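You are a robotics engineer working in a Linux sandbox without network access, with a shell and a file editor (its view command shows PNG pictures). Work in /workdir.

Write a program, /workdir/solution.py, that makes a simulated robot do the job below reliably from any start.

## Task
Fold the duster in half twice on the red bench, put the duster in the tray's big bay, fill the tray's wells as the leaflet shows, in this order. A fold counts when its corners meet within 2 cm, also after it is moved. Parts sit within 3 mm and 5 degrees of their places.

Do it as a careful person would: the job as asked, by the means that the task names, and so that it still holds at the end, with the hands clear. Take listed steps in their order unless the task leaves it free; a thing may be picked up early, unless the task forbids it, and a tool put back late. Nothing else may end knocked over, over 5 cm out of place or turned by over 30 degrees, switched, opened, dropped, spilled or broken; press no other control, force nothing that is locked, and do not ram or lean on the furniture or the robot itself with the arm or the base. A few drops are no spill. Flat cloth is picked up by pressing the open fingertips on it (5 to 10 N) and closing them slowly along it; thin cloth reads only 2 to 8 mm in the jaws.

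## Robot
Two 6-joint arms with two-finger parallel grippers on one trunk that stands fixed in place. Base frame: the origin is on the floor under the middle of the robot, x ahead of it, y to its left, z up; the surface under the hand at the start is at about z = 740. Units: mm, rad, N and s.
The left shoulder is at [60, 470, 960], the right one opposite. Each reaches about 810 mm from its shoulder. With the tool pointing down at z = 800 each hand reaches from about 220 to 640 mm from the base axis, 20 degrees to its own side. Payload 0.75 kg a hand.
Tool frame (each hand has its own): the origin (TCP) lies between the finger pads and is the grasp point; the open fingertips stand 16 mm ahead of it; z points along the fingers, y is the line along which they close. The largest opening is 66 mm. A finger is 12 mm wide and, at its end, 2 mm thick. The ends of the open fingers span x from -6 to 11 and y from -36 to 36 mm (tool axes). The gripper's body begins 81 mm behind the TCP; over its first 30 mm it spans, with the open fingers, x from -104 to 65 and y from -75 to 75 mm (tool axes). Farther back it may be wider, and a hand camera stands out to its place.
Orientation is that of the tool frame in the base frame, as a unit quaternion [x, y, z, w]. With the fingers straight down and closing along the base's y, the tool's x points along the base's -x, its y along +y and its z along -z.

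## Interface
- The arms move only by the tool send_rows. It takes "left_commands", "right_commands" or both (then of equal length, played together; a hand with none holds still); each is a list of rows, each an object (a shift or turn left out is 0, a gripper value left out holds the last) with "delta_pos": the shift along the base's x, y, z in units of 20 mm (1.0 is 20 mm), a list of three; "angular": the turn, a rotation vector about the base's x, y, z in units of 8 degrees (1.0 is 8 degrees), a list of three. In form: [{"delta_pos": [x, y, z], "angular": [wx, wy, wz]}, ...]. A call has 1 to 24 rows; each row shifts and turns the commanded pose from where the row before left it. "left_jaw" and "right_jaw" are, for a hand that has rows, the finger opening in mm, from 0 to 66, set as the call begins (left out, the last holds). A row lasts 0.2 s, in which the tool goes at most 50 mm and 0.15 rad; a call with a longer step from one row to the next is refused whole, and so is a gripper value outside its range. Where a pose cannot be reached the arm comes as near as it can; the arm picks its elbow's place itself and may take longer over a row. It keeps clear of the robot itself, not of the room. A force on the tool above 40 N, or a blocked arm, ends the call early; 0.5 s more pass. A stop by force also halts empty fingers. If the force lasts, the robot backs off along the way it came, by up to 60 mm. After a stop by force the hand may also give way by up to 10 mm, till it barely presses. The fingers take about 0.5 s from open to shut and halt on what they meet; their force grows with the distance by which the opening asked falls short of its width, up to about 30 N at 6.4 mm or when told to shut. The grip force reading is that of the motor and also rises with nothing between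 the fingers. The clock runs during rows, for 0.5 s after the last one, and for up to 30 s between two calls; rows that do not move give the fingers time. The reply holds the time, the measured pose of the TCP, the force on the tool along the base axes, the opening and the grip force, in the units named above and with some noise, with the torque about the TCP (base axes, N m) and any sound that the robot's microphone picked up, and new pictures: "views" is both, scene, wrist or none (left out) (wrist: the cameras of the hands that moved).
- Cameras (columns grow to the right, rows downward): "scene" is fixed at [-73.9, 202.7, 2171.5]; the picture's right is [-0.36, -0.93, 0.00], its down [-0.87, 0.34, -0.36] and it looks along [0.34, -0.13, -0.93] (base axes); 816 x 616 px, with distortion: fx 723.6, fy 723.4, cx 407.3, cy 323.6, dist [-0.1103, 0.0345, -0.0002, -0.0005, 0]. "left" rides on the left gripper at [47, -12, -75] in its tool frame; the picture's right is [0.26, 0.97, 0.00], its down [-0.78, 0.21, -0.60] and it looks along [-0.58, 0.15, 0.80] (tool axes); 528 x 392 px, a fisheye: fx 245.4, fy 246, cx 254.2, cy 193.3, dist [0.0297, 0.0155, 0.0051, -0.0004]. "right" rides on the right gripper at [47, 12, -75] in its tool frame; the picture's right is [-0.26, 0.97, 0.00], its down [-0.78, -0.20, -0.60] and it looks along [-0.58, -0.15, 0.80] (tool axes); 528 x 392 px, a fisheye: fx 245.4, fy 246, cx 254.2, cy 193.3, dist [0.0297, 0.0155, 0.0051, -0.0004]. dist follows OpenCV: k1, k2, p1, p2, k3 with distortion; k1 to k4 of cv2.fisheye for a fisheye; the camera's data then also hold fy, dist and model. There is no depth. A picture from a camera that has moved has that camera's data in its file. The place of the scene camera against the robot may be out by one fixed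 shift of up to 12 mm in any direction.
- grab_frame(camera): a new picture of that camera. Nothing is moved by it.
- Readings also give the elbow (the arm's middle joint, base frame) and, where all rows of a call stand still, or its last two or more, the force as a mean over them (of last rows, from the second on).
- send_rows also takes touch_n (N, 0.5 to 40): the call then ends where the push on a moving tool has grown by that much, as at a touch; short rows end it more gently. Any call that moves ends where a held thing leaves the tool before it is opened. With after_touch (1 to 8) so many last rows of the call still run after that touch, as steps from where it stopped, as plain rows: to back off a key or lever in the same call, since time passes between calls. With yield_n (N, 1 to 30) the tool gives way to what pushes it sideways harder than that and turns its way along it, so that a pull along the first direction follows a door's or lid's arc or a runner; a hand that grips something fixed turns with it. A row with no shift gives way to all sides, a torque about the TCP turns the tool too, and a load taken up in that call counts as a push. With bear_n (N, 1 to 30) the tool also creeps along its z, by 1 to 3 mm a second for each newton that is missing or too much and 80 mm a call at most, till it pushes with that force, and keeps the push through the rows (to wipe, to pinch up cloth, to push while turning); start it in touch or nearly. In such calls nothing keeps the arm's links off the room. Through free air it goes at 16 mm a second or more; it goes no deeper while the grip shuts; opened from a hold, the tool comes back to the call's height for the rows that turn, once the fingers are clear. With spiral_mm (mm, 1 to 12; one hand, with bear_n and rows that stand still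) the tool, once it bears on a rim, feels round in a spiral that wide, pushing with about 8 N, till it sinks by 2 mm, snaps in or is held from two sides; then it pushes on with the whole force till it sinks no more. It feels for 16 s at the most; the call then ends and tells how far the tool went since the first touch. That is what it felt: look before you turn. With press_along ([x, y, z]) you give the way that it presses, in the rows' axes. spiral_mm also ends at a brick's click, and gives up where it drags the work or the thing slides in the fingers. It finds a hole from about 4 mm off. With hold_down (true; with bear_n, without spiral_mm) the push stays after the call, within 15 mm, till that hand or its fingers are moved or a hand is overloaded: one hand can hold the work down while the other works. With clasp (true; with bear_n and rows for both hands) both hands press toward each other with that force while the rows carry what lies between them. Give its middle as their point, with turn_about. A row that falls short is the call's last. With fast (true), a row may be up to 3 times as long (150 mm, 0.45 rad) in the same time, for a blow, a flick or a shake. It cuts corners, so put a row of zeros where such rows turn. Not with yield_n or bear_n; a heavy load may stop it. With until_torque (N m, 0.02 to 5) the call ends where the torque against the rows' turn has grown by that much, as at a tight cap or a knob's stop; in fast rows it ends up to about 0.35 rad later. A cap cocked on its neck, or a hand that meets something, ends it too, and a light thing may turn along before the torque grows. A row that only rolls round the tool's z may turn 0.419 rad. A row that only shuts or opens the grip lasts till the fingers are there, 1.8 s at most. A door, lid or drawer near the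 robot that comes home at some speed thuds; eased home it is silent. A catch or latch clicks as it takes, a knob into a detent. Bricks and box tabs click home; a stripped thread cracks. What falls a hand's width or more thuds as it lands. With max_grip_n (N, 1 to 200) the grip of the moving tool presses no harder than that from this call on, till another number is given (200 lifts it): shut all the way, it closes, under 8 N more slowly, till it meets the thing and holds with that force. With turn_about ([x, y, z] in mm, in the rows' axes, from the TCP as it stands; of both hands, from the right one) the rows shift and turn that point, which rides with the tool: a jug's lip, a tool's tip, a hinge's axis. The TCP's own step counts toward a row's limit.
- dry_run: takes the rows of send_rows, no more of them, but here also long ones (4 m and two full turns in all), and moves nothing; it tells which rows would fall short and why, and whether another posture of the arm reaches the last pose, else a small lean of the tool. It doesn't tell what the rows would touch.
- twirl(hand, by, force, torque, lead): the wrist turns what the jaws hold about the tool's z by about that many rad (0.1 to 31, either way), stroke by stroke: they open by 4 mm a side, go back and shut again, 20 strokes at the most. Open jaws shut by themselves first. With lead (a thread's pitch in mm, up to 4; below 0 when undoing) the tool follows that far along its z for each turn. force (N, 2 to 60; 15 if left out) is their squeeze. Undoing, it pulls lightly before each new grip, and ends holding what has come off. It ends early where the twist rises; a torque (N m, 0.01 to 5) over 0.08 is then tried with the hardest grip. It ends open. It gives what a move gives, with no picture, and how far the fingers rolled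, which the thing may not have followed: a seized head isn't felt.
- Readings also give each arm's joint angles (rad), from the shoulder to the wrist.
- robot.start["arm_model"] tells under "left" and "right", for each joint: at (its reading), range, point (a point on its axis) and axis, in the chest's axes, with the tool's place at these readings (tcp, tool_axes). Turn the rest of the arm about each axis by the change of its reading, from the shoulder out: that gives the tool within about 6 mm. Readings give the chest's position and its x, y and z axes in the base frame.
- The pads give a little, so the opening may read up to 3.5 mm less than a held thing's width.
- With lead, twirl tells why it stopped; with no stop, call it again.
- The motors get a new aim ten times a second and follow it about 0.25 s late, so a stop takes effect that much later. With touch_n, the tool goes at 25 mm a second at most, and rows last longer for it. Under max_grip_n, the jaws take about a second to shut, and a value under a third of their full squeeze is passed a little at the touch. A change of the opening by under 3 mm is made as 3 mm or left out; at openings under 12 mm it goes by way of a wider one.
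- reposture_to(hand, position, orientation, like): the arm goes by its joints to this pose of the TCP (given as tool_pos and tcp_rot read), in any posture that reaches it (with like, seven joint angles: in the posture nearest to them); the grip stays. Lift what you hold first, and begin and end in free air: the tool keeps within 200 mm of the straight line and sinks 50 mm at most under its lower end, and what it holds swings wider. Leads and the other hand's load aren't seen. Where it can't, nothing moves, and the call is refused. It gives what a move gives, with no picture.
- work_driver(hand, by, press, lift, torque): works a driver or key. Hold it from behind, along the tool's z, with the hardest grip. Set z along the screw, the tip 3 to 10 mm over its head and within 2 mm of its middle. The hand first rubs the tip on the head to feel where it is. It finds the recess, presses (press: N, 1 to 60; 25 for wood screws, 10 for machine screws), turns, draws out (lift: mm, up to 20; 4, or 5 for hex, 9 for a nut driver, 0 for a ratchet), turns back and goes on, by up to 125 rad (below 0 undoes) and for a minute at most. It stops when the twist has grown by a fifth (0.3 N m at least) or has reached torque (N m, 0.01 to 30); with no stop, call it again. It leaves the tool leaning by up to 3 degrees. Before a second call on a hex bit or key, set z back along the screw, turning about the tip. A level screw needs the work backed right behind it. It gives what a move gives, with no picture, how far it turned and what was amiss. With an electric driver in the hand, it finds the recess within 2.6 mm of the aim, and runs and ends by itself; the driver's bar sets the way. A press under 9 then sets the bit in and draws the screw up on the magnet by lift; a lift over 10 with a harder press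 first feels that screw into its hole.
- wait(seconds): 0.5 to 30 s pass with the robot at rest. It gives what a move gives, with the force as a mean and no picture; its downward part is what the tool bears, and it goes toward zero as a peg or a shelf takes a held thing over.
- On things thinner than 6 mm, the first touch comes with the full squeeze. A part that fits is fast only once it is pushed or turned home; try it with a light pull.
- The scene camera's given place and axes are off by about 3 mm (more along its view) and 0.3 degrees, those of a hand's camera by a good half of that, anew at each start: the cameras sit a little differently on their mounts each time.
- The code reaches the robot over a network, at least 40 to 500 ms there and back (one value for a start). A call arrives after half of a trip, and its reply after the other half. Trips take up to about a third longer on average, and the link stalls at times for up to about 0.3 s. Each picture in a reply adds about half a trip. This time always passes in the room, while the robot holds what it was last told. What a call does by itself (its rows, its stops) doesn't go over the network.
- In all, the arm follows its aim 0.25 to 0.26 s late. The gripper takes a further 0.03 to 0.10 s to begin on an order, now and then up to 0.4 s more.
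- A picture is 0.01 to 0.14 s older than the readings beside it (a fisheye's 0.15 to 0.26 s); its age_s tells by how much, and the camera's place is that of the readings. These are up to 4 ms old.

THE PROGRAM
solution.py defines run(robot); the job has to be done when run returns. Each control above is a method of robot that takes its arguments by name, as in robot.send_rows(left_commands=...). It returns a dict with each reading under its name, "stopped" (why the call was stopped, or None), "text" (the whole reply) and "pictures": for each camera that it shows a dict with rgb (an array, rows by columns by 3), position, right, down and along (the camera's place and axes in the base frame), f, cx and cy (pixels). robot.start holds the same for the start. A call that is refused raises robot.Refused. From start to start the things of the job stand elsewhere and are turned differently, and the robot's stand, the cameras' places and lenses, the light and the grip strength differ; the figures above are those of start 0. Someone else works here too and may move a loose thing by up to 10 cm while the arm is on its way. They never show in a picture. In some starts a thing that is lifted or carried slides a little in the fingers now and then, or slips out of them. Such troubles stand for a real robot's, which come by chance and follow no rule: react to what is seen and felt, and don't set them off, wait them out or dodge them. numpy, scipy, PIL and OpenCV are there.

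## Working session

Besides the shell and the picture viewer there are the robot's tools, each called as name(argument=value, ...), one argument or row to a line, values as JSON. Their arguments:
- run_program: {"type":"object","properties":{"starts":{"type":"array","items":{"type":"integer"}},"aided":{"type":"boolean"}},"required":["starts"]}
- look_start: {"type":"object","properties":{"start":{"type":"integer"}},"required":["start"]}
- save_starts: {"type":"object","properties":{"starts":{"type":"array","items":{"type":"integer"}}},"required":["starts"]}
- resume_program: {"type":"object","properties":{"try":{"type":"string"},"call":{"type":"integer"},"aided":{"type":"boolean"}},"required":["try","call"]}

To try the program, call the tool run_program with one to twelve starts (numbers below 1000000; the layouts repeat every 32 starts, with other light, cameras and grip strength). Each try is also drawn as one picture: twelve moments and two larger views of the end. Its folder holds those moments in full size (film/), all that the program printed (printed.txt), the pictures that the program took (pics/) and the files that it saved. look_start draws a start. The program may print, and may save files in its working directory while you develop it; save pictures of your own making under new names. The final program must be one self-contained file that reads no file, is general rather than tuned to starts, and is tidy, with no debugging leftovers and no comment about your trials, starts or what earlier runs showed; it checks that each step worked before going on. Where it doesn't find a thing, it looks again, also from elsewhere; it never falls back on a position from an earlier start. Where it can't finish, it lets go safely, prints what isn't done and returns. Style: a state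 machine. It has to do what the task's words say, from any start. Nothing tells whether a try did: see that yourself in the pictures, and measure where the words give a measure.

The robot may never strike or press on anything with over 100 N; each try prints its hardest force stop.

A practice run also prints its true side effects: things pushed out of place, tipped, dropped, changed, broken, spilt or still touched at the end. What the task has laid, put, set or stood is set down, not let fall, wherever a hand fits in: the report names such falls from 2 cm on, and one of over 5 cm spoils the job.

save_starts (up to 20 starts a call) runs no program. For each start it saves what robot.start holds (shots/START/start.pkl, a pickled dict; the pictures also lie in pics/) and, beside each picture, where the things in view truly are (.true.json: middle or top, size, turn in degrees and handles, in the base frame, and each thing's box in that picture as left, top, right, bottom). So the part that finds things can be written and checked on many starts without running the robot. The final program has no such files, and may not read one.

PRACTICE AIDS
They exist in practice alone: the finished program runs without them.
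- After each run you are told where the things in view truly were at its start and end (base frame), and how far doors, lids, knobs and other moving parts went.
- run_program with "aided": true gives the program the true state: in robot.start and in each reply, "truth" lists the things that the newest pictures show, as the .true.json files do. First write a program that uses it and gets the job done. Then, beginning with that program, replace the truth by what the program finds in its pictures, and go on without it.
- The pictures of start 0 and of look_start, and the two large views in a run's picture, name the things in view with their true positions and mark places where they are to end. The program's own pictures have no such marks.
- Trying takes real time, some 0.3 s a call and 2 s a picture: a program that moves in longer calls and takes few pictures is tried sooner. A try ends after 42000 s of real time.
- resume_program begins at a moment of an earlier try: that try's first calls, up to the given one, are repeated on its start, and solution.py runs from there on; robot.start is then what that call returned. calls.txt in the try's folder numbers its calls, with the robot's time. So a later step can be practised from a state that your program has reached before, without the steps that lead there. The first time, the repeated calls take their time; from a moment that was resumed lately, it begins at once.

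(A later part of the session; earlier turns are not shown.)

```bash
cd /workdir/dev; du -sh /workdir; wc -l src/*.py; cat src/45_fold.py
```

```text
4.8G	/workdir
    49 src/00_head.py
   143 src/10_geom.py
   267 src/20_arm.py
    58 src/25_mask.py
   136 src/27_room.py
   251 src/30_world.py
   104 src/35_survey.py
   279 src/40_cloth.py
   279 src/43_pinch.py
   298 src/45_fold.py
   313 src/50_shapes.py
   344 src/55_parts.py
   351 src/60_job.py
  2872 total
# ---------------------------------------------------------------- spreading the duster

def lay_flat(hold):
    front, length = hold.site.front, DUSTER - 24
    end = hold.site.hem + length - 10
    hold.lift(DUSTER, max(front + 60, 360), hold.site.lane)
    hold.draw_on(length + 15, hold.site.lane, (front + 90, 150), (end - 60, 90), (end, 12))
    release(hold.rig, hold.rig.arms)


def take_side(rig, site, outline, attempt):
    """Pinch one ply at both ends of a straight side; None if the duster has none within reach.

    A side that is too short is stretched a little, which draws its pleats out.
    """
    frame, plans, doubled = outline.frame(), [], outline.area < 0.55 * DUSTER ** 2
    blunt = norm(outline.points - frame[:, None]).min(1)
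    for i in (0,) if doubled else (0, 1, 3):
        ends = frame[[i, i - 3]]
        across, short = np.cross(unit(ends[0] - ends[1]), UP), DUSTER - 6 - norm(ends[0] - ends[1])
        fault = abs(short) / 25 + blunt[[i, i - 3]].max() / 20
        if fault > 3 or not outline.covers(np.linspace(*ends, 12)[1:-1] + across * 30).all():
            continue
        left, right = sorted(ends, key=lambda point: -point[1])
        inward = unit(right - left)
        edges = {arm: Edge(outline.crossing(point + across * 34, inward * arm.side, 45), inward * arm.side)
                 for arm, point in zip(rig.arms, (left, right))}
        if any(edge.point is None for edge in edges.values()):
            continue
        cost, poses = plan_edges(site, edges, 20, 0.5)
        plans.append((cost / 2 + fault - abs(across[0]) * (-1) ** attempt / 2, short, edges, poses))
    _, short, edges, poses = min(plans, key=lambda plan: plan[0], default=[None] * 4)
    if not poses or outline.area < 0.42 * DUSTER ** 2:
        return None
    dbg("take side", [plan[:2] for plan in plans], [edge.point for edge in edges.values()])
    pinch_top(rig, find_edges(rig, site, edges, poses), EDGE_GAP - 6 * doubled)
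    hold = Hold(rig, site)
    hold.span += np.clip(short, 0, 25) - sum(EDGE_GAP / 2 * abs(arm.axes[:, 1] @ edge.inward)
                                             for arm, edge in edges.items())
    return hold


def edge_spots(outline):
    """Places just inside the outline, a hand's width from a corner: (fault, point, inward)."""
    spots = []
    for corner, sign in itertools.product(outline.corners(), (1, -1)):
        run = outline.stretch(corner.index + sign * 75 - 15, corner.index + sign * 75 + 15)
        point, way = run.mean(0), unit(run[-1] - run[0])
        inward = np.cross(UP, way) * (1 if outline.covers(point + np.cross(UP, way) * 8)[0] else -1)
        bend = abs(unit(point - corner.point) @ inward) + (75 - norm(point - corner.point)) / 30
        spots.append((bend + abs(corner.angle - 85 * DEG), point + inward * 12, inward))
    return spots


def drag(rig, site, holder, step):
    """Move the one hand that holds the duster by this step, if it has reach and room for that."""
    pose = holder.eased(tip_of(holder) + step, yaw_of(holder.axes), most=80 * DEG, tip=TIP)
    dbg("drag", np.array(step), pose is not None and room(pose, 10, site.blocks()))
    return pose and room(pose, 10, site.blocks()) > 10 and rig.move({holder: [pose]}, speed=80, rest=2)


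def see_nearest_corner(rig, site, arm, middle):
    """The corner that the duster trails nearest to the robot, while the other hand holds it."""
    travel(rig, {arm: arm.gazing(middle + [-10, arm.side * 150, 210], middle, below=5 * DEG)},
           jaws={arm: OPEN})
    outline = Outline([rig.look(arm), rig.overview()], site)
    short = max(site.front + 45, 300) - outline.points[:, 0].min()
    if short > 0 and drag(rig, site, rig.other(arm), np.array([0.6, 0, 0.9]) * (short + 15)):
        outline = Outline([rig.look(arm), rig.overview()], site)
    keep("outline", outline)
    corner = min(filter(outline.is_free, outline.corners(150 * DEG)),
                 key=lambda corner: corner.point[0], default=None)
    if corner is None or corner.point[0] > tip_of(rig.other(arm))[0] - 40:
        raise Trouble("the duster trails no corner")
    dbg("nearest corner", corner.point, corner.angle / DEG)
    return corner


def pinch_nearest_corner(rig, site, arm, middle):
    """Pinch the nearest corner, the other hand making way or bringing it nearer if need be.
    Gives the hand's heading less that of the corner's diagonal."""
    holder = rig.other(arm)
    for attempt in range(3):
        corner = see_nearest_corner(rig, site, arm, middle)
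        choices = corner_poses(arm, site, corner)
        pose = next((pose for _, pose in choices
                     if all(apart({arm: shifted(pose, UP * rise), holder: holder.aim}, OPEN) > HANDS_APART
                            for rise in (0, 50, 100))), None)
        if pose:
            seen = pinch_corner(rig, site, arm, corner, pose)
            if holds_cloth(arm):
                return wrap(yaw_of(pose[1]) - heading(seen.inward))
            continue
        aside = (holder if choices else arm).side * 90
        steps = [np.array([30, aside, BENCH_Z + height - tip_of(holder)[2]]) for height in (85, 140)]
        if attempt == 2 or not any(drag(rig, site, holder, step) for step in steps):
            break
    raise Trouble(f"the {arm.name} hand can't get hold of the duster's corner")


def pinch_heap(rig, site, outline, attempt):
    """Pinch a heaped duster beside one of its corners; a tight bundle, whose sides are creases,
    by its top ply. Gives the arm that did it."""
    width, length = outline.box()
    if (length < 0.8 * DUSTER or attempt and width < 0.55 * DUSTER) and attempt % 4 < 3:
        corners = sorted(outline.corners(), key=lambda corner: corner.point @ [3, -1, 0])
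        spots = [(0, corner.point + corner.inward * 42 + corner.sides[attempt % 2] * 45, corner.inward)
                 for corner in corners]
        gap, skipped = 30 + 6 * (attempt % 4), attempt // 4
    else:
        spots = sorted(edge_spots(outline), key=lambda spot: spot[0] + (spot[1][1] - site.lane) / 400)
        gap, skipped = 40, attempt % 3
    for _, point, inward in spots[skipped:] + spots + [(0, outline.middle, along(0))]:
        for arm in sorted(rig.arms, key=lambda arm: arm.side * (site.lane + 40 - point[1])):
            for _, pose in pinch_poses(arm, site, point, heading(inward), gap):
                dbg("first grip", arm.name, point, gap)
                hover(rig, site, {arm: pose})
                pinch_top(rig, {arm: pose}, gap)
                return arm
    raise Trouble("the duster lies out of reach")


def shake_out(rig, site, outline, attempt):
    """Take a heaped duster by two neighbouring corners.

    Hung from a point beside one corner, it trails the opposite corner. Stretched between these
    two it falls in a lopsided fold that bares a third corner, next to the second.
    """
    front, y = site.front, site.lane
    first = pinch_heap(rig, site, outline, attempt)
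    second, start = rig.other(first), (outline.middle + tip_of(first)) / 2
    lane = first.side * 30 + y * 0.7
    places = UP * BENCH_Z + [(min(start[0], 480), start[1], 240), (front + 60, lane, 420), (front - 50, lane, 420),
                             (front - 25, lane, 230), (front + 120, lane, 170),
                             (max(front, 270) + 315, lane + first.side * 40, 140)]
    for yaw in yaw_of(first.axes) * np.array([1, 0.75, 0.5]):
        route = [first.eased(place, yaw, most=80 * DEG, tip=TIP) for place in places]
        if all(route):
            break
    if not all(route) or not rig.move({first: route}, speed=110):
        raise Trouble("the duster could not be lifted")
    check_holding([first])
    twists = {second: pinch_nearest_corner(rig, site, second, np.array([front + 130, lane, CLOTH_Z]))}
    hold = Hold(rig, site, min(norm(tip_of(first) - tip_of(second)) + 25, 350),
                {first: yaw, second: -second.side * np.pi / 2})
    hold.lift(245, max(front + 60, 360), y + 15)
    hold.draw_on(245, y + 15, (front + 90, 80), (max(front + 50, 330) + 203, 50))
    release(rig, [first])
    twists[first] = pinch_nearest_corner(rig, site, first, np.array([front + 110, y, CLOTH_Z]))
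    yaws = {arm: twists[arm] - arm.side * np.pi / 4 for arm in rig.arms}
    gathered = sum(CORNER_GAP * (CORNER_DEPTH / np.sqrt(2) + abs(np.cos(yaw)) / 2) for yaw in yaws.values())
    dbg("spans", DUSTER - 10 - gathered, norm(hold.line()))
    return Hold(rig, site, min(DUSTER - 10 - gathered, norm(hold.line()) + 15), yaws)


# ---------------------------------------------------------------- folding the duster

HEM_MARGIN, END_MARGIN = 36.0, 34.0     # from a corner to the hand that holds it
END_SAG = 2.5           # how much of its margin a held end loses by hanging in a curve
HEM_SHORT = 22.0        # how far short of the trailing hem the hands let go of the held one
STAGGER = 2.0           # of the first fold's plies, against what the second fold makes them slide
# The ways of the held edge, as (distance from the trailing edge, height). Their tops set the crease.
FIRST_ARC = ((138, 139), (160, 115), (98, 98), (58, 60))
SECOND_ARC = ((135, 133), (160, 130), (117, 100), (78, 60))
WIPE_GAP = 24.0
WIPE_LINES = (115, 27)  # from the near edge
LET_GO_HEIGHT = 11.0


def hem_poses(rig, site, points, inward, gap, bite, facings):
    """Poses that shut across a hem at these points (arm -> point), the cameras facing given ways."""
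    ridge = heading(inward) + np.pi / 2
    _, poses = best_pair({arm: pinch_poses(arm, site, point + inward * (bite - gap / 2), ridge, gap,
                                           facing(facings[arm], 8)) for arm, point in points.items()}, gap)
    return find_edges(rig, site, {arm: Edge(point, inward) for arm, point in points.items()}, poses)


def drop_hem(hold):
    """Open the jaws a little above the cloth, which lets what they had gathered unfold."""
    hold.rig.grip(dict.fromkeys(hold.last, 50), rows=5)
    hold.rig.move({arm: [aloft(arm, shifted(pose, UP * 40), 0)] for arm, pose in hold.last.items()}, speed=60)


def fold_once(rig, site, corners):
    """Hang the spread duster from its near hem, draw its lower half onto the bench and lay the
    held hem over the trailing one. Gives the trailing one's ends."""
    (_, way, ahead), length, y = edge_axes(corners), DUSTER - HEM_BITE, site.strip_y
    points = {arm: corner.point - way * arm.side * HEM_MARGIN for arm, corner in corners.items()}
    keep("rec", "before", dict(margin=HEM_MARGIN))
    pinch(rig, hem_poses(rig, site, points, ahead, HEM_GAP, HEM_BITE, {arm: -way * arm.side for arm in points}),
          HEM_GAP)
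    check_holding(rig.arms)
    hold = Hold(rig, site, DUSTER - 2 * HEM_MARGIN - 5)
    hold.lift(length, max(site.front + 60, hold.middle()[0]), y)
    hold.draw_on(length, y, (site.front + 90, 150), (site.hem + length - 40, 100))
    middle, way, ahead = np.array([site.hem + 10, y, CLOTH_Z]), along(np.pi / 2), along(0)

    def over(short, height):
        return hold.at(*(middle + ahead * short + way * STAGGER)[:2], height, heading(ahead))

    for arc in (FIRST_ARC[1:], FIRST_ARC):
        hold.go(*(over(*step) for step in arc), speed=80, rest=2)
        ends = {arm: CloseLook(rig.look(arm), site, middle + way * arm.side * DUSTER / 2,
                               np.array([ahead, -way * arm.side])) for arm in rig.arms}
        keep("rec", "over", dict(ends=np.array([e.point for e in ends.values()]), blunt=np.array([min(e.blunt, 99) for e in ends.values()])))
        middle, way, ahead = edge_axes(ends)
        if not is_flat_hem(ends, 22):
            hold.go(hold.at(site.hem + length - 40, y, 90), hold.at(site.hem + length, y, 12))
            release(rig, rig.arms)
            raise Trouble("the duster's trailing hem did not lie flat")
    for _ in range(2):
        hold.go(over(HEM_SHORT, 30), speed=60, rest=2)
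    drop_hem(hold)
    keep("rec", "laid", dict(h=30, x=rig.look(rig.left) and 0))
    return ends


def fold_again(rig, site, outline, corners):
    """Lift the once folded duster's right end, draw its left end into the reach of both hands
    and lay the one on the other."""
    (_, way, ahead), corner = edge_axes(corners), corners[rig.right].point
    width = np.clip((outline.frame()[2] - corner) @ ahead, 145, DUSTER / 2)
    points = {rig.left: corner + ahead * END_MARGIN, rig.right: corner + ahead * (width - 14)}
    keep("rec", "strip", dict(margin=END_MARGIN))
    scoop(rig, hem_poses(rig, site, points, way, SCOOP_GAP, SCOOP_BITE, dict.fromkeys(points, ahead)), way)
    check_holding(rig.arms)
    if rig.left.gap > LOOSE_GAP + 0.3:
        raise Trouble("the left hand does not hold both plies fast")
    hold = Hold(rig, site, norm(points[rig.left] - points[rig.right]) - 2)
    tail = corner + way * min(146, site.strip_y - 10 - corner[1]) + ahead * max(324 - corner[0], 0)

    def over(short, height):
        spot = tail + ahead * (END_MARGIN - END_SAG + hold.span / 2) - way * short
        return hold.at(*spot[:2], height, heading(way))

    for arc in (((134, 80), (187, 160), *SECOND_ARC[1:]), SECOND_ARC):
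        hold.go(*(over(*step) for step in arc), speed=80, rest=2)
        seen = CloseLook(rig.look(rig.left), site, tail, np.array([ahead, -way]))
        tail, ahead = seen.point, unit(ahead + 2 * seen.side())
        way = np.cross(UP, ahead)
        keep("rec", "over", dict(ends=seen.point, blunt=np.array([seen.blunt]), gaps=[a.gap for a in rig.arms], a=round(heading(ahead) / DEG)))
    keep("rec", "again", dict(ends=tail))
    lay_end(hold, over, way)
    keep("rec", "laid", dict(h=LET_GO_HEIGHT, x=rig.look(rig.left) and 0))


def lay_end(hold, over, way):
    """Bring the held end low and draw the loosened jaws off it, which unrolls what they gathered."""
    rig = hold.rig
    beyond = over(-12, LET_GO_HEIGHT)
    for short, rise in ((22, 9), (14, 0)):
        hold.go(both_shifted(beyond, UP * rise - way * (SCOOP_BITE + short)), speed=60, rest=2)
    keep("rec", "down2", dict(tips=np.array([tip_of(a) for a in rig.arms]), x=rig.look(rig.left) and 0))
    rig.grip(dict.fromkeys(rig.arms, 18), rows=4)
    rig.move({arm: [pose, aloft(arm, shifted(pose, UP * 50), 0)] for arm, pose in beyond.items()}, speed=50)


def smooth(rig, site, end, way):
    """Stroke the duster flat, this way toward a point of its left or right edge, while the other
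    hand holds it down; nothing is done where the hands have no room for that."""
    arm, holder = sorted(rig.arms, key=lambda arm: -arm.side * way[1])
    stroke, back = way * 88, heading(-way)
    _, poses = best_pair({
        arm: [(cost, pose) for cost, pose in pinch_poses(arm, site, end - way * 68, back, WIPE_GAP,
                                                         facing(way, 3, -28 * DEG))
              if room(shifted(pose, stroke), WIPE_GAP, site.blocks()) > 5],
        holder: pinch_poses(holder, site, end - way * 139, back, 14, facing(-way, 3, -21 * DEG))}, WIPE_GAP)
    if not poses:
        return
    travel(rig, {arm: shifted(poses[arm], UP * 45 + way * 40), holder: shifted(poses[holder], UP * 30)},
           jaws={arm: WIPE_GAP, holder: 14})
    press(rig, {holder: shifted(poses[holder], UP * 2)})
    rig.move({arm: [shifted(poses[arm], UP * 24)]})
    rig.move({arm: [shifted(poses[arm], step) for step in (UP, stroke + UP, stroke + UP * 55)]}, speed=50)
    rig.move({holder: [shifted(poses[holder], UP * 50)]}, speed=80)


def stow(rig, site, corner):
    """Scoop up the folded duster's closed corner and draw it over the tray's rim into the big bay."""
    arm, way, ridge = rig.right, along(site.tray[2] - np.pi / 4), heading(corner.inward) - np.pi / 2
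    choices = pinch_poses(arm, site, corner.point + corner.inward * (STOW_BITE - SCOOP_GAP / 2), ridge, SCOOP_GAP,
                          facing(along(ridge), 8))
    if not choices:
        raise Trouble("the right hand can't get at the folded duster")
    pose = choices[0][1]
    seen = hover(rig, site, {arm: pose})[arm].corner_near(corner.point, corner.inward, 30) or corner
    scoop(rig, {arm: shifted(pose, at_height(seen.point - corner.point, 0))}, corner.inward)
    check_holding([arm])
    keep("rec", "Xs", dict(v=1, g=arm.gap))
    yaw = heading(-way) + wrap(yaw_of(pose[1]) - heading(corner.inward))
    end = site.on_tray(*BIG_BAY[:2], TRAY_FLOOR_Z) + way * (110 - STOW_BITE)
    places = [end - way * back + UP * height for back, height in ((280, 55), (200, 62), (120, 62), (50, 45), (0, 14))
              if back < max((end - tip_of(arm)) @ way - 20, 60)]
    route = [arm.eased(place, yaw, tip=TIP) for place in (tip_of(arm) + UP * 10, *places)]
    if not route[-1] or not rig.move({arm: list(filter(None, route))}, speed=60):
        raise Trouble("the duster could not be drawn into the tray")
    check_holding([arm])
    release(rig, [arm])
```

```bash
cd /workdir/dev; cp -r src src_v13; cat src/60_job.py
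```

```text
# ---------------------------------------------------------------- keeping track

def look_round(rig, site, turned):
    """Views of the whole bench; turned asks for other viewpoints than the usual ones."""
    views = []
    for x, y, yaw in ((360, 200, -25), (480, 300, 0), (330, 470, 10)):
        poses = {arm: arm.eased(np.array([x + 40 * turned, arm.side * y, 980.0 - 40 * turned]),
                                arm.side * (yaw - 50 * turned) * DEG) for arm in rig.arms}
        travel(rig, poses, jaws=dict.fromkeys(poses, OPEN))
        views += [rig.look(arm) for arm in rig.arms]
    travel(rig, {arm: arm.rest for arm in rig.arms})
    return views + [rig.overview()]


def view_wells(rig, site, y):
    """A view of the wells from this y of the tray, by which the tray's place is measured anew.
    If the tray is not there, it is searched for."""
    pose = rig.right.gazing(site.on_tray(-170, y, 900), site.on_tray(-110, 0), below=8 * DEG)
    if pose:
        travel(rig, {rig.right: pose}, jaws={rig.right: OPEN})
    view = rig.look(rig.right)
    try:
        measure_tray(site, view, [])
    except Trouble:
        place = find_tray(look_round(rig, site, turned=False))
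        site.tray = site.tray if place is None else place
        raise
    return view


def bench_spots(site, ys):
    return Grid((site.front + 55, 760), ys, 20).points(BENCH_Z).reshape(-1, 3)


def in_the_way(site, outline, point, margin=0.0):
    """Whether a part that stands here could be swept by the duster or the hands that hold it."""
    x, y = point[:2] - margin
    return (x < site.hem + 345 and y < site.lane + 260
            or x < site.hem + 200 and y < site.strip_y + DUSTER / 2 + 80
            or norm((outline.points - point)[:, :2]).min() < 80 + margin)


def side_spots(site, outline, part):
    """Places to the left of the duster's way for a part; those that are packed last go farthest."""
    wish = part.foot[0], 340 if part.shape.round else 470
    return sorted((spot for spot in bench_spots(site, (100, site.bench[1] + 605))
                   if not in_the_way(site, outline, spot, 15) and 250 < norm(spot[:2] - LEFT_SHOULDER) < 660),
                  key=lambda spot: norm(spot[:2] - wish))


def middle_spots(rig, site):
    """Places where the right hand can take a part upright, the best for both hands first."""
    return sorted((spot for spot in bench_spots(site, (-240, 60)) if rig.right.slack(spot + UP * 55, DOWN) > 0.08),
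                  key=lambda spot: norm(spot[:2] - [370, -20]))


def free_hands(rig, site):
    """Set down whatever the hands hold, and draw them back."""
    for arm in rig.arms:
        if arm.held and arm.gap > 10:
            try:
                stand_part(rig, site, arm, sorted(bench_spots(site, (-200, 500)), key=lambda spot: norm(spot - arm.p)))
            except Trouble:
                if arm.held:
                    rig.move({arm: [(at_height(arm.p, BENCH_Z + 25), arm.axes)]}, speed=25, touch_n=12)
                    let_go(rig, arm, arm.held.carried(arm.aim), 14)
        arm.held = None
    put_down_duster(rig, site, site.lane / 2)


# ---------------------------------------------------------------- the state machine

class Job:
    """Each state is a method that does one step, checks it and names the next state."""

    # state: how often it may be tried (for each part), and the state that follows a Trouble
    STATES = {
        "survey": (2, "survey"),
        "find_parts": (10, "find_parts"),
        "read_duster": (200, "read_duster"),
        "uncover": (2, "read_duster"),
        "clear_lane": (5, "find_parts"),
        "shake_out": (40, "read_duster"),
        "spread": (110, "read_duster"),
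        "ready_hem": (70, "read_duster"),
        "fold_once": (45, "read_duster"),
        "check_strip": (45, "read_duster"),
        "fold_again": (30, "read_duster"),
        "smooth": (30, "check_packet"),
        "check_packet": (40, "read_duster"),
        "stow": (8, "check_bay"),
        "check_bay": (8, "read_duster"),
        "next_part": (30, "next_part"),
        "hand_over": (8, "find_parts"),
        "seat": (6, "check_wells"),
        "check_wells": (8, "check_wells"),
    }

    def __init__(self, robot):
        self.rig = Rig(robot)
        self.site = None
        self.views = []
        self.outline = None
        self.corners = None     # of its near side
        self.name = None        # the part in hand
        self.setbacks = 0       # since the duster was last shaken out or folded
        self.shakes = 0         # since it was last folded
        self.balks = 0          # folds tried since it was last spread
        self.stowed = False
        self.tries = collections.Counter()

    def tried(self, state):
        return self.tries[state, self.name]

    def slack(self):
        """How much of the margin that the checks of the folds keep is given up as the tries run out."""
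        return max(self.tried("shake_out") + self.tried("fold_once") - 32, 0) / 5

    def urgency(self, part):
        """The order in which parts are cleared away: those that have given trouble come last."""
        return self.tries["clear_lane", part.name], part.shape.round, -part.foot[1]

    def closed_corner(self):
        """The corner of the twice folded duster in which its creases meet."""
        frame = self.outline.frame()
        return Edge(max(self.outline.corners(), key=lambda corner: corner.point @ [1, -1, 0]).point,
                    unit(frame[0] - frame[2]))

    def may_cover_parts(self):
        gaps = [norm((self.outline.points - part.middle)[:, :2]).min() for part in self.site.parts.values()]
        return len(gaps) < len(WELLS) or min(gaps) < 28

    def survey(self):
        self.site, self.views = survey(self.rig)
        return "find_parts"

    def find_parts(self):
        site = self.site
        wanted = [name for name in WELLS if name not in site.filled]
        for turned in (False, True):
            views, self.views = self.views or look_round(self.rig, site, turned), []
            for name in wanted:
                last = site.parts.pop(name, None)
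                part = find_part(name, views, site, near=last and last.middle)
                if part:
                    site.parts[name] = part
            wanted = [name for name in wanted if name not in site.parts]
            if not wanted:
                break
        self.name = None
        return "next_part" if self.stowed else "read_duster"

    def read_duster(self):
        self.outline = see_duster(self.rig, self.site)
        return self.duster_step()

    def duster_step(self):
        site, self.name = self.site, None
        if self.may_cover_parts() and self.tried("uncover") < 2:
            return "uncover"
        self.name = next((part.name for part in sorted(site.parts.values(), key=self.urgency)
                          if in_the_way(site, self.outline, part.middle)
                          and plan_grasp(self.rig.left, site, part, to_seat=False)), None)
        if self.name:
            return "clear_lane"
        if self.setbacks > (7 if self.outline.area > 0.75 * DUSTER ** 2 else 3):
            return "shake_out"
        return "ready_hem" if is_spread(self.outline) and self.balks < 2 else "spread"

    def uncover(self):
        """Lift the duster off what lies under it and lay it beside the tray."""
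        arm = pinch_heap(self.rig, self.site, self.outline, self.tried("uncover") - 1)
        self.rig.move({arm: [aloft(arm, arm.aim, BENCH_Z + 240)]}, speed=80)
        put_down_duster(self.rig, self.site, self.site.tray[1] + 230)
        return "find_parts"

    def clear_lane(self):
        rig, site = self.rig, self.site
        take_part(rig, site, rig.left, self.name, to_seat=False)
        stand_part(rig, site, rig.left, side_spots(site, self.outline, site.parts[self.name]))
        state = self.duster_step()
        return state if state == "clear_lane" else "read_duster"

    def spread(self):
        self.setbacks, self.balks = self.setbacks + 1, 0
        hold = take_side(self.rig, self.site, self.outline, self.tried("spread") - 1)
        if not hold:
            return "shake_out"
        lay_flat(hold)
        return "read_duster"

    def shake_out(self):
        self.setbacks, self.balks, self.shakes = 0, 0, self.shakes + 1
        lay_flat(shake_out(self.rig, self.site, self.outline, self.shakes - 1))
        return "read_duster"

    def ready_hem(self):
        """See that the near hem lies flat, stroking its ends if it doesn't."""
        rig, site = self.rig, self.site
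        self.setbacks, self.balks = self.setbacks + 1, self.balks + 1
        self.corners = see_near_corners(rig, site, self.outline)
        for _ in range(2):
            if not are_sharp(self.corners, 3.5):
                keep("rec", "E0", dict(b=np.array([c.blunt for c in self.corners.values()])))
                flatten(rig, site, {arm: corner for arm, corner in self.corners.items() if corner.blunt >= 3.5})
                self.corners = see_near_corners(rig, site, self.outline)
                keep("rec", "E1", dict(b=np.array([c.blunt for c in self.corners.values()])))
        if not is_flat_hem(self.corners, 12):
            keep("rec", "I0", dict(b=np.array([c.blunt for c in self.corners.values()])))
            _, way, ahead = edge_axes(self.corners)
            for arm, corner in self.corners.items():
                smooth(rig, site, corner.point + ahead * 24, way * arm.side)
            self.outline = see_duster(rig, site)
            self.corners = see_near_corners(rig, site, self.outline)
            keep("rec", "I1", dict(b=np.array([c.blunt for c in self.corners.values()])))
        return "fold_once" if is_flat_hem(self.corners, 22) else "spread"

    def fold_once(self):
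        self.corners = fold_once(self.rig, self.site, self.corners)
        self.setbacks = self.shakes = 0
        return "check_strip"

    def check_strip(self):
        """A top ply that falls short is stroked out; one that overshoots the lower can't be mended."""
        rig, site, slack = self.rig, self.site, self.slack()
        self.outline = see_duster(rig, site)
        if not is_folded(self.outline, 1):
            return self.duster_step()
        lower, self.corners = self.corners, see_near_corners(rig, site, self.outline)
        keep("rec", "S0", dict(miss=np.array([min(c.top.miss(), 99) for c in self.corners.values()]), b=np.array([c.blunt for c in self.corners.values()]), o=np.array([max(c.overshoot(lower[a]), -99) for a, c in self.corners.items()])))
        if max(look.overshoot(lower[arm]) for arm, look in self.corners.items()) > 10.5 + slack:
            return "spread"
        short = {arm: look for arm, look in self.corners.items() if look.top.miss() > 10}
        if short:
            flatten(rig, site, short)
            self.corners = see_near_corners(rig, site, self.outline)
            keep("rec", "S1", dict(miss=np.array([min(c.top.miss(), 99) for c in self.corners.values()]), b=np.array([c.blunt for c in self.corners.values()])))
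        miss = max(look.top.miss() for look in self.corners.values())
        return "fold_again" if are_sharp(self.corners, 7 + slack) and miss < 16 + slack else "spread"

    def fold_again(self):
        fold_again(self.rig, self.site, self.outline, self.corners)
        return "smooth"

    def smooth(self):
        self.outline = see_duster(self.rig, self.site)
        if not is_folded(self.outline, 2):
            return self.duster_step()
        frame = self.outline.frame()
        way = unit(frame[0] - frame[1] + frame[3] - frame[2])
        for ahead in WIPE_LINES:
            smooth(self.rig, self.site, frame[0] + np.cross(way, UP) * ahead, way)
            keep("rec", "W%d" % (ahead < 50), dict(x=self.rig.look(self.rig.left) and 0))
        return "check_packet"

    def check_packet(self):
        """Plies that fall short show at the open corner; those that overshoot lengthen the packet."""
        self.outline = see_duster(self.rig, self.site)
        if not is_folded(self.outline, 2):
            return self.duster_step()
        slack = self.slack()
        neat = (max(self.outline.box()) < DUSTER / 2 + 9.5 + slack / 2
                and open_corner_miss(self.rig, self.site, self.outline, 5 + slack / 2) < 16 + slack)
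        return "stow" if neat else "shake_out"

    def stow(self):
        rig, site = self.rig, self.site
        view_wells(rig, site, 150)
        stow(rig, site, self.closed_corner())
        return "check_bay"

    def check_bay(self):
        site = self.site
        self.outline = see_duster(self.rig, site, site.on_tray(*BIG_BAY[:2]), TRAY_FLOOR_Z + 6)
        beyond = outside_by(to_local(site.tray, self.outline.points), *BIG_BAY).max()
        dbg("bay", beyond)
        if site.floor(self.outline.middle) == BENCH_Z:
            return "check_packet"
        self.stowed = beyond < 8 and is_folded(self.outline, 2)
        return "next_part" if self.stowed else "shake_out"

    def next_part(self):
        site = self.site
        self.name = next((name for name in WELLS if name not in site.filled), None)
        if self.name is None:
            return "check_wells"
        if self.name not in site.parts:
            return "find_parts"
        part = site.parts[self.name]
        ready = part.lean < 10 * DEG and plan_grasp(self.rig.right, site, part, to_seat=True)
        return "seat" if ready else "hand_over"

    def hand_over(self):
        """Stand the part where the right hand, which alone reaches the wells, can take it upright."""
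        rig, site = self.rig, self.site
        part = site.parts[self.name]
        arms = sorted(rig.arms, key=lambda arm: -arm.side * part.middle[1])
        arm = next((arm for arm in arms if plan_grasp(arm, site, part, to_seat=False)), arms[0])
        travel(rig, {rig.other(arm): rig.other(arm).rest})
        take_part(rig, site, arm, self.name, to_seat=False)
        stand_part(rig, site, arm, middle_spots(rig, site))
        return "next_part"

    def seat(self):
        rig, site = self.rig, self.site
        travel(rig, {rig.left: rig.left.rest})
        take_part(rig, site, rig.right, self.name, to_seat=True)
        seat_part(rig, site, rig.right)
        view = rig.look(rig.right)
        measure_tray(site, view, [])
        return "next_part" if sits_in_well(site, self.name, [view]) else "check_wells"

    def check_wells(self):
        site = self.site
        views = [view_wells(self.rig, site, y) for y in (150, -110)]
        site.filled = [name for name in WELLS if sits_in_well(site, name, views)]
        return "done" if len(site.filled) == len(WELLS) else "find_parts"

    def undone(self):
        filled = self.site.filled if self.site else []
        return (([] if self.stowed else ["the duster is not folded and in the big bay"])
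                + [f"the {name} is not in its well" for name in WELLS if name not in filled])

    def make_safe(self):
        try:
            if self.site:
                free_hands(self.rig, self.site)
        except (Trouble, self.rig.robot.Refused) as trouble:
            print(f"freeing the hands: {trouble}")

    def work(self):
        state = "survey"
        while state != "done":
            limit, fallback = self.STATES[state]
            self.tries[state, self.name] += 1
            if self.tried(state) > limit:
                break
            keep("state", state, self.name)
            try:
                state = getattr(self, state)()
            except (Trouble, self.rig.robot.Refused) as trouble:
                print(f"{state}: {trouble}")
                self.setbacks += 1
                self.make_safe()
                state = fallback
        self.make_safe()
        print("Not done: " + "; ".join(self.undone()) if self.undone() else "The kit is packed.")


def run(robot):
    Job(robot).work()
```

```bash
cd /workdir/dev; cat src/43_pinch.py
```

```text
# ---------------------------------------------------------------- holding the duster

CORNER_GAP, EDGE_GAP = 44.0, 34.0       # openings that gather a corner and an edge
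HEM_GAP, HEM_BITE = 30.0, 29.0          # the opening at a hem, and how much of it is over the cloth
SCOOP_GAP, SCOOP_BITE = 42.0, 32.0      # the same for two plies
STOW_BITE = 28.0
CORNER_DEPTH = 0.45     # how far inside a corner the fingertips meet, as a share of the opening
EMPTY_GAP = 0.6         # shut jaws read less with nothing between them
LOOSE_GAP = 5.5         # two plies that read more let the inner one slide out
PRESS_N = 8.5           # as read, with the joints' friction
HANDS_APART = 18.0


def tip_of(arm):
    return arm.p + arm.axes[:, 2] * TIP


def press(rig, poses):
    """Press fingertips on the bench in these poses (arm -> pose), keeping the jaws level."""
    def aim(arm, force):
        q = arm.as_read(*poses[arm])[2]
        p, axes = arm.offset(*poses[arm], q, -arm.give(q, HAND_LENGTH + TIP) * force)
        return p, turn(along(yaw_of(axes)) * rolls[arm]) @ axes

    forces, rolls = dict.fromkeys(poses, 7.0), dict.fromkeys(poses, 0.0)
    for _ in range(5):
        rig.move({arm: [aim(arm, force)] for arm, force in forces.items()}, speed=50, free=False, rest=2)
        dbg("   press", [(a.name[0], round(a.force[2]), round(a.axes[2, 1] / DEG, 1), round(tip_of(a)[2], 1)) for a in forces])
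        askew = {arm: arm.axes[2, 1] - poses[arm][1][2, 1] for arm in forces}
        forces = {arm: force + 3 * (arm.force[2] < PRESS_N) for arm, force in forces.items()
                  if arm.force[2] < PRESS_N or abs(askew[arm]) > 0.45 * DEG}
        for arm in forces:
            rolls[arm] -= 0.8 * askew[arm]
        if not forces:
            return


def pinch_poses(arm, site, point, ridge, gap, price=lambda yaw, pitch: 0.0):
    """(cost, pose) of the poses whose open fingertips both touch the bench at a point, the best
    first: upright, and shutting across the heading ridge."""
    found, point = [], at_height(point, BENCH_Z + 1)
    point[2] += site.floor(point) - BENCH_Z
    for yaw, pitch in itertools.product(ridge + np.arange(0, 360, 12) * DEG,
                                        np.arange(-28, 50, 7) * DEG):
        cost = 2 * wrap(yaw - ridge, np.pi) ** 2 + 0.5 * abs(pitch) + price(yaw, pitch)
        pose = pitched(point, yaw, pitch, TIP)
        if cost < 6 and room(pose, gap, site.blocks()) > 5 and arm.reaches(*pose):
            found.append((cost + 8 * max(0, 0.12 - arm.slack(*pose)), pose))
    return sorted(found, key=lambda choice: choice[0])


def holds_cloth(arm):
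    return EMPTY_GAP <= arm.gap < 12


def check_holding(arms):
    for arm in arms:
        if not holds_cloth(arm):
            raise Trouble(f"the {arm.name} hand does not hold the duster")


def hover(rig, site, poses):
    """Bring open hands over their poses; gives the duster's outline as each of them sees it."""
    above = {arm: aloft(arm, shifted(pose, UP * 12 - pose[1][:, 2] * 38), 0) for arm, pose in poses.items()}
    if len(poses) == 2 and norm(poses[rig.left][0] - poses[rig.right][0]) < 200:
        travel(rig, {rig.right: above[rig.right]})
    travel(rig, above, jaws=dict.fromkeys(poses, OPEN))
    outlines = {arm: Outline([rig.look(arm)], site, site.floor(p) + CLOTH_Z - BENCH_Z)
                for arm, (p, _) in poses.items()}
    for arm, (p, axes) in poses.items():
        if not outlines[arm].covers(p + axes[:, 2] * TIP + BALL * 14).any():
            raise Trouble("the duster is not where it was")
    return outlines


def pinch(rig, poses, gap, rise=20.0):
    """Press the fingertips on the cloth, shut them along it and raise it a little."""
    rig.move({arm: [shifted(pose, UP * 18)] for arm, pose in poses.items()},
             jaws=dict.fromkeys(poses, gap))
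    press(rig, poses)
    dbg("   pressed", [(a.name[0], round(yaw_of(a.axes) / DEG), round(norm(tilt_of(a.axes)) / DEG), a.p - p[0], a.force.round(), rig.look(a) and "") for a, p in poses.items()])
    rig.grip(dict.fromkeys(poses, 0), rows=6, max_grip_n=40)
    rig.move({arm: [shifted(pose, UP * rise)] for arm, pose in poses.items()}, speed=60)
    dbg("   pinched", [arm.gap for arm in poses], [tip_of(arm) for arm in poses])


def pinch_top(rig, poses, gap):
    """Pinch the top ply alone, opening the jaws wider than this only where they gather nothing."""
    for wider in (0, 6, 12):
        pinch(rig, poses, gap + wider)
        poses = {arm: pose for arm, pose in poses.items() if not holds_cloth(arm)}
        if not poses:
            return
    check_holding(poses)


def corner_poses(arm, site, corner):
    """The pinch_poses at a corner, with a price on those whose camera faces off the duster."""
    return pinch_poses(arm, site, corner.point + corner.inward * CORNER_GAP * CORNER_DEPTH,
                       heading(corner.inward), CORNER_GAP,
                       lambda yaw, pitch: 1.5 * (along(yaw) @ corner.inward < 0.2))


def pinch_corner(rig, site, arm, corner, pose):
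    """Pinch a corner where a close look from over this pose shows it; gives it as seen."""
    seen = hover(rig, site, {arm: pose})[arm].corner_near(corner.point, corner.inward, 30) or corner
    dbg("   close look", arm.name, seen.point - corner.point, round(seen.angle / DEG))
    pinch(rig, {arm: shifted(pose, at_height(seen.point - corner.point, 0))}, CORNER_GAP)
    return seen


@dataclass
class Edge:
    """A place on the duster's outline."""
    point: np.ndarray
    inward: np.ndarray

    def poses(self, arm, site, inset, gap, price):
        return pinch_poses(arm, site, self.point + self.inward * inset, heading(self.inward), gap, price)


def facing(direction, weight, best_pitch=0.0):
    """A price on the poses whose camera faces otherwise."""
    return lambda yaw, pitch: weight * abs(wrap(yaw - heading(direction))) + abs(pitch - best_pitch)


def best_pair(choices, gap=OPEN):
    """The cost and the poses of the best two choices (arm -> pinch_poses) that leave each other room."""
    pairs = itertools.product(*(own[:30] for own in choices.values()))
    for pair in sorted(pairs, key=lambda pair: sum(cost ** 2 for cost, _ in pair)):
        poses = {arm: pose for arm, (_, pose) in zip(choices, pair)}
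        if apart(poses, gap) > 10:
            return sum(cost for cost, _ in pair), poses
    return np.inf, None


def plan_edges(site, edges, inset, weight):
    """The best_pair for pinching two edges (arm -> Edge) that face each other."""
    return best_pair({arm: edge.poses(arm, site, inset, EDGE_GAP, facing(edge.inward, weight))
                      for arm, edge in edges.items()})


def find_edges(rig, site, edges, poses):
    """The poses, shifted as far as a close look shows their edges to be off."""
    if not poses:
        raise Trouble("the hands can't get at the duster's edges")
    found = {}
    for arm, outline in hover(rig, site, poses).items():
        seen = outline.crossing(edges[arm].point, edges[arm].inward, 25)
        if seen is None:
            raise Trouble("the duster's edge is not where it should be")
        dbg("   edge", arm.name, seen - edges[arm].point)
        found[arm] = shifted(poses[arm], seen - edges[arm].point)
    return found


def release(rig, arms):
    rig.grip(dict.fromkeys(arms, 22), rows=4)
    rig.move({arm: [aloft(arm, shifted(arm.aim, UP * 25 - arm.aim[1][:, 2] * 35), 0)] for arm in arms},
             speed=80, rest=2)


def scoop(rig, poses, inward):
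    """Take all plies at an edge: one finger pins them while the other pushes them up against it."""
    poses = {arm: (p + UP, turn(leaning(heading(inward), 2.5 * DEG)) @ axes) for arm, (p, axes) in poses.items()}
    rig.move({arm: [shifted(pose, UP * 18)] for arm, pose in poses.items()}, jaws=dict.fromkeys(poses, SCOOP_GAP))
    press(rig, poses)
    dbg("   scoop", [(a.name[0], round(yaw_of(a.axes) / DEG), round(norm(tilt_of(a.axes)) / DEG), a.p - p[0], a.force.round(), rig.look(a) and "") for a, p in poses.items()])
    for gap, lead in zip(np.linspace(SCOOP_GAP, 0, 4)[1:], (4, 0, 0)):
        rig.move({arm: [shifted(arm.aim, inward * (SCOOP_GAP / 6 + lead))] for arm in poses},
                 jaws=dict.fromkeys(poses, gap), free=False, max_grip_n=40)
    rig.grip(dict.fromkeys(poses, 0), rows=4)
    for _ in range(8):
        loose = [arm for arm in poses if arm.gap > LOOSE_GAP]
        dbg("   squeeze", [arm.gap for arm in poses])
        if not loose:
            break
        rig.grip(dict.fromkeys(loose, 14))
        rig.grip(dict.fromkeys(loose, 0), rows=4, max_grip_n=200)
    rig.move({arm: [shifted(pose, inward * SCOOP_GAP / 2 + UP * 20)] for arm, pose in poses.items()}, speed=60)
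    dbg("   scooped", [arm.gap for arm in poses], [tip_of(arm) for arm in poses])


def flatten(rig, site, edges):
    """Pin the duster with one finger near places of its outline (arm -> Edge) while the other
    finger strokes outward, which lays down what is curled or turned over there."""
    poses = {}
    for arm, edge in edges.items():
        ridge = heading(edge.inward) + np.pi / 2
        choices = pinch_poses(arm, site, edge.point + edge.inward * 50, ridge, 0,
                              lambda yaw, pitch: 12 * abs(wrap(yaw - ridge, np.pi)) - np.cos(yaw) + abs(pitch))
        for _, (p, axes) in choices:
            if room((p - edge.inward * OPEN / 2, axes), OPEN, site.blocks()) > 5:
                poses[arm] = p + UP, turn(leaning(heading(edge.inward), -2 * DEG)) @ axes
                break
    if not poses:
        return
    travel(rig, both_shifted(poses, UP * 25), jaws=dict.fromkeys(poses, 0))
    press(rig, poses)
    dbg("   flatten", [(a.name[0], round(yaw_of(a.axes) / DEG), round(norm(tilt_of(a.axes)) / DEG), a.p - p[0], a.force.round(), rig.look(a) and "") for a, p in poses.items()])
    for gap in np.linspace(0, OPEN, 6)[1:]:
        rig.move({arm: [shifted(arm.aim, -edges[arm].inward * OPEN / 10)] for arm in poses},
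                 jaws=dict.fromkeys(poses, gap), free=False)
    rig.move({arm: [shifted(arm.aim, UP * 45)] for arm in poses}, speed=80)


class Hold:
    """Both hands holding the duster along a line.

    The span is that line's length, and the yaws are the hands' headings when it runs along y.
    """

    def __init__(self, rig, site, span=None, yaws=None):
        self.rig, self.site = rig, site
        self.span = span or norm(self.line()) + 3
        self.yaws = yaws or {arm: yaw_of(arm.axes) - self.swing() for arm in rig.arms}
        self.last = {arm: arm.aim for arm in rig.arms}

    def line(self):
        return tip_of(self.rig.left) - tip_of(self.rig.right)

    def middle(self):
        return tip_of(self.rig.right) + self.line() / 2

    def swing(self):
        return wrap(heading(self.line()) - np.pi / 2)

    def at(self, x, y, height, swing=0.0, slack=0.0):
        """The next poses, with the line's middle this high over the bench."""
        half = along(swing + np.pi / 2) * (self.span - slack) / 2
        self.last = pair_poses({arm: np.array([x, y, BENCH_Z + height]) + half * arm.side for arm in self.yaws},
                               {arm: yaw + swing for arm, yaw in self.yaws.items()},
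                               self.last, self.site.blocks() if height < 80 else self.site.fixtures())
        return self.last

    def go(self, *steps, speed=100.0, rest=1):
        done = self.rig.move({arm: [step[arm] for step in steps] for arm in self.rig.arms},
                             speed, rest=rest)
        dbg("   go", [(a.gap, tip_of(a).round(), round(yaw_of(a.axes)/DEG), round(norm(tilt_of(a.axes))/DEG)) for a in self.rig.arms])
        check_holding(self.rig.arms)
        if not done:
            raise Trouble(f"the duster could not be moved: {self.rig.halt}")

    def lift(self, length, x, y):
        """Raise the line till this length hangs from it, turning it to run along y."""
        start, swing = self.middle() - UP * BENCH_Z, self.swing()
        end = np.array([x, y, length + 30])
        slack = max(self.span - norm(self.line()), 0)
        stages = [(0.35, 0.35, 0), (0.8, 0.75, 0)] + [
            (1, 1, turned) for turned in np.linspace(0, 1, 2 + int(abs(swing) / 0.35))[1:]]
        self.go(*(self.at(*(start + (end - start) * [share, share, rise]), swing * (1 - turned),
                          slack * (1 - turned)) for share, rise, turned in stages), speed=120)

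    def draw_on(self, length, y, *route):
        """Let this length hang in front of the bench, then draw it on over the edge, which
        smooths it, by a route of (x, height)."""
        before = self.site.front - 24
        self.go(self.at(before, y, length + 30), rest=3)
        self.go(*(self.at(x, y, height) for x, height in ((before, 75 + length / 2), *route)), speed=80)


def put_down_duster(rig, site, y):
    """Lay the duster on the bench at this y, however the hands have it."""
    holding = [arm for arm in rig.arms if holds_cloth(arm)]
    for arm in rig.arms:
        if arm not in holding and norm(arm.p - arm.rest[0]) > 30:
            rig.grip({arm: arm.gap + 14})
            rig.move({arm: [aloft(arm, shifted(arm.aim, -arm.aim[1][:, 2] * 20))]}, speed=90)
            travel(rig, {arm: arm.rest}, jaws={arm: OPEN})
    if not holding:
        return
    if max(tip_of(arm)[2] for arm in holding) > BENCH_Z + 60:
        x, spread = max(site.front, 270), 110 * (len(holding) - 1)
        rig.move({arm: [arm.eased(np.array([x + ahead, y + arm.side * spread, BENCH_Z + height]),
                                  -arm.side * np.pi / 4, most=80 * DEG, tip=TIP) or arm.aim
                        for ahead, height in ((70, 380), (100, 200), (250, 25))] for arm in holding},
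                 speed=110)
    rig.grip(dict.fromkeys(holding, 30), rows=4)
    travel(rig, {arm: arm.rest for arm in holding})
```

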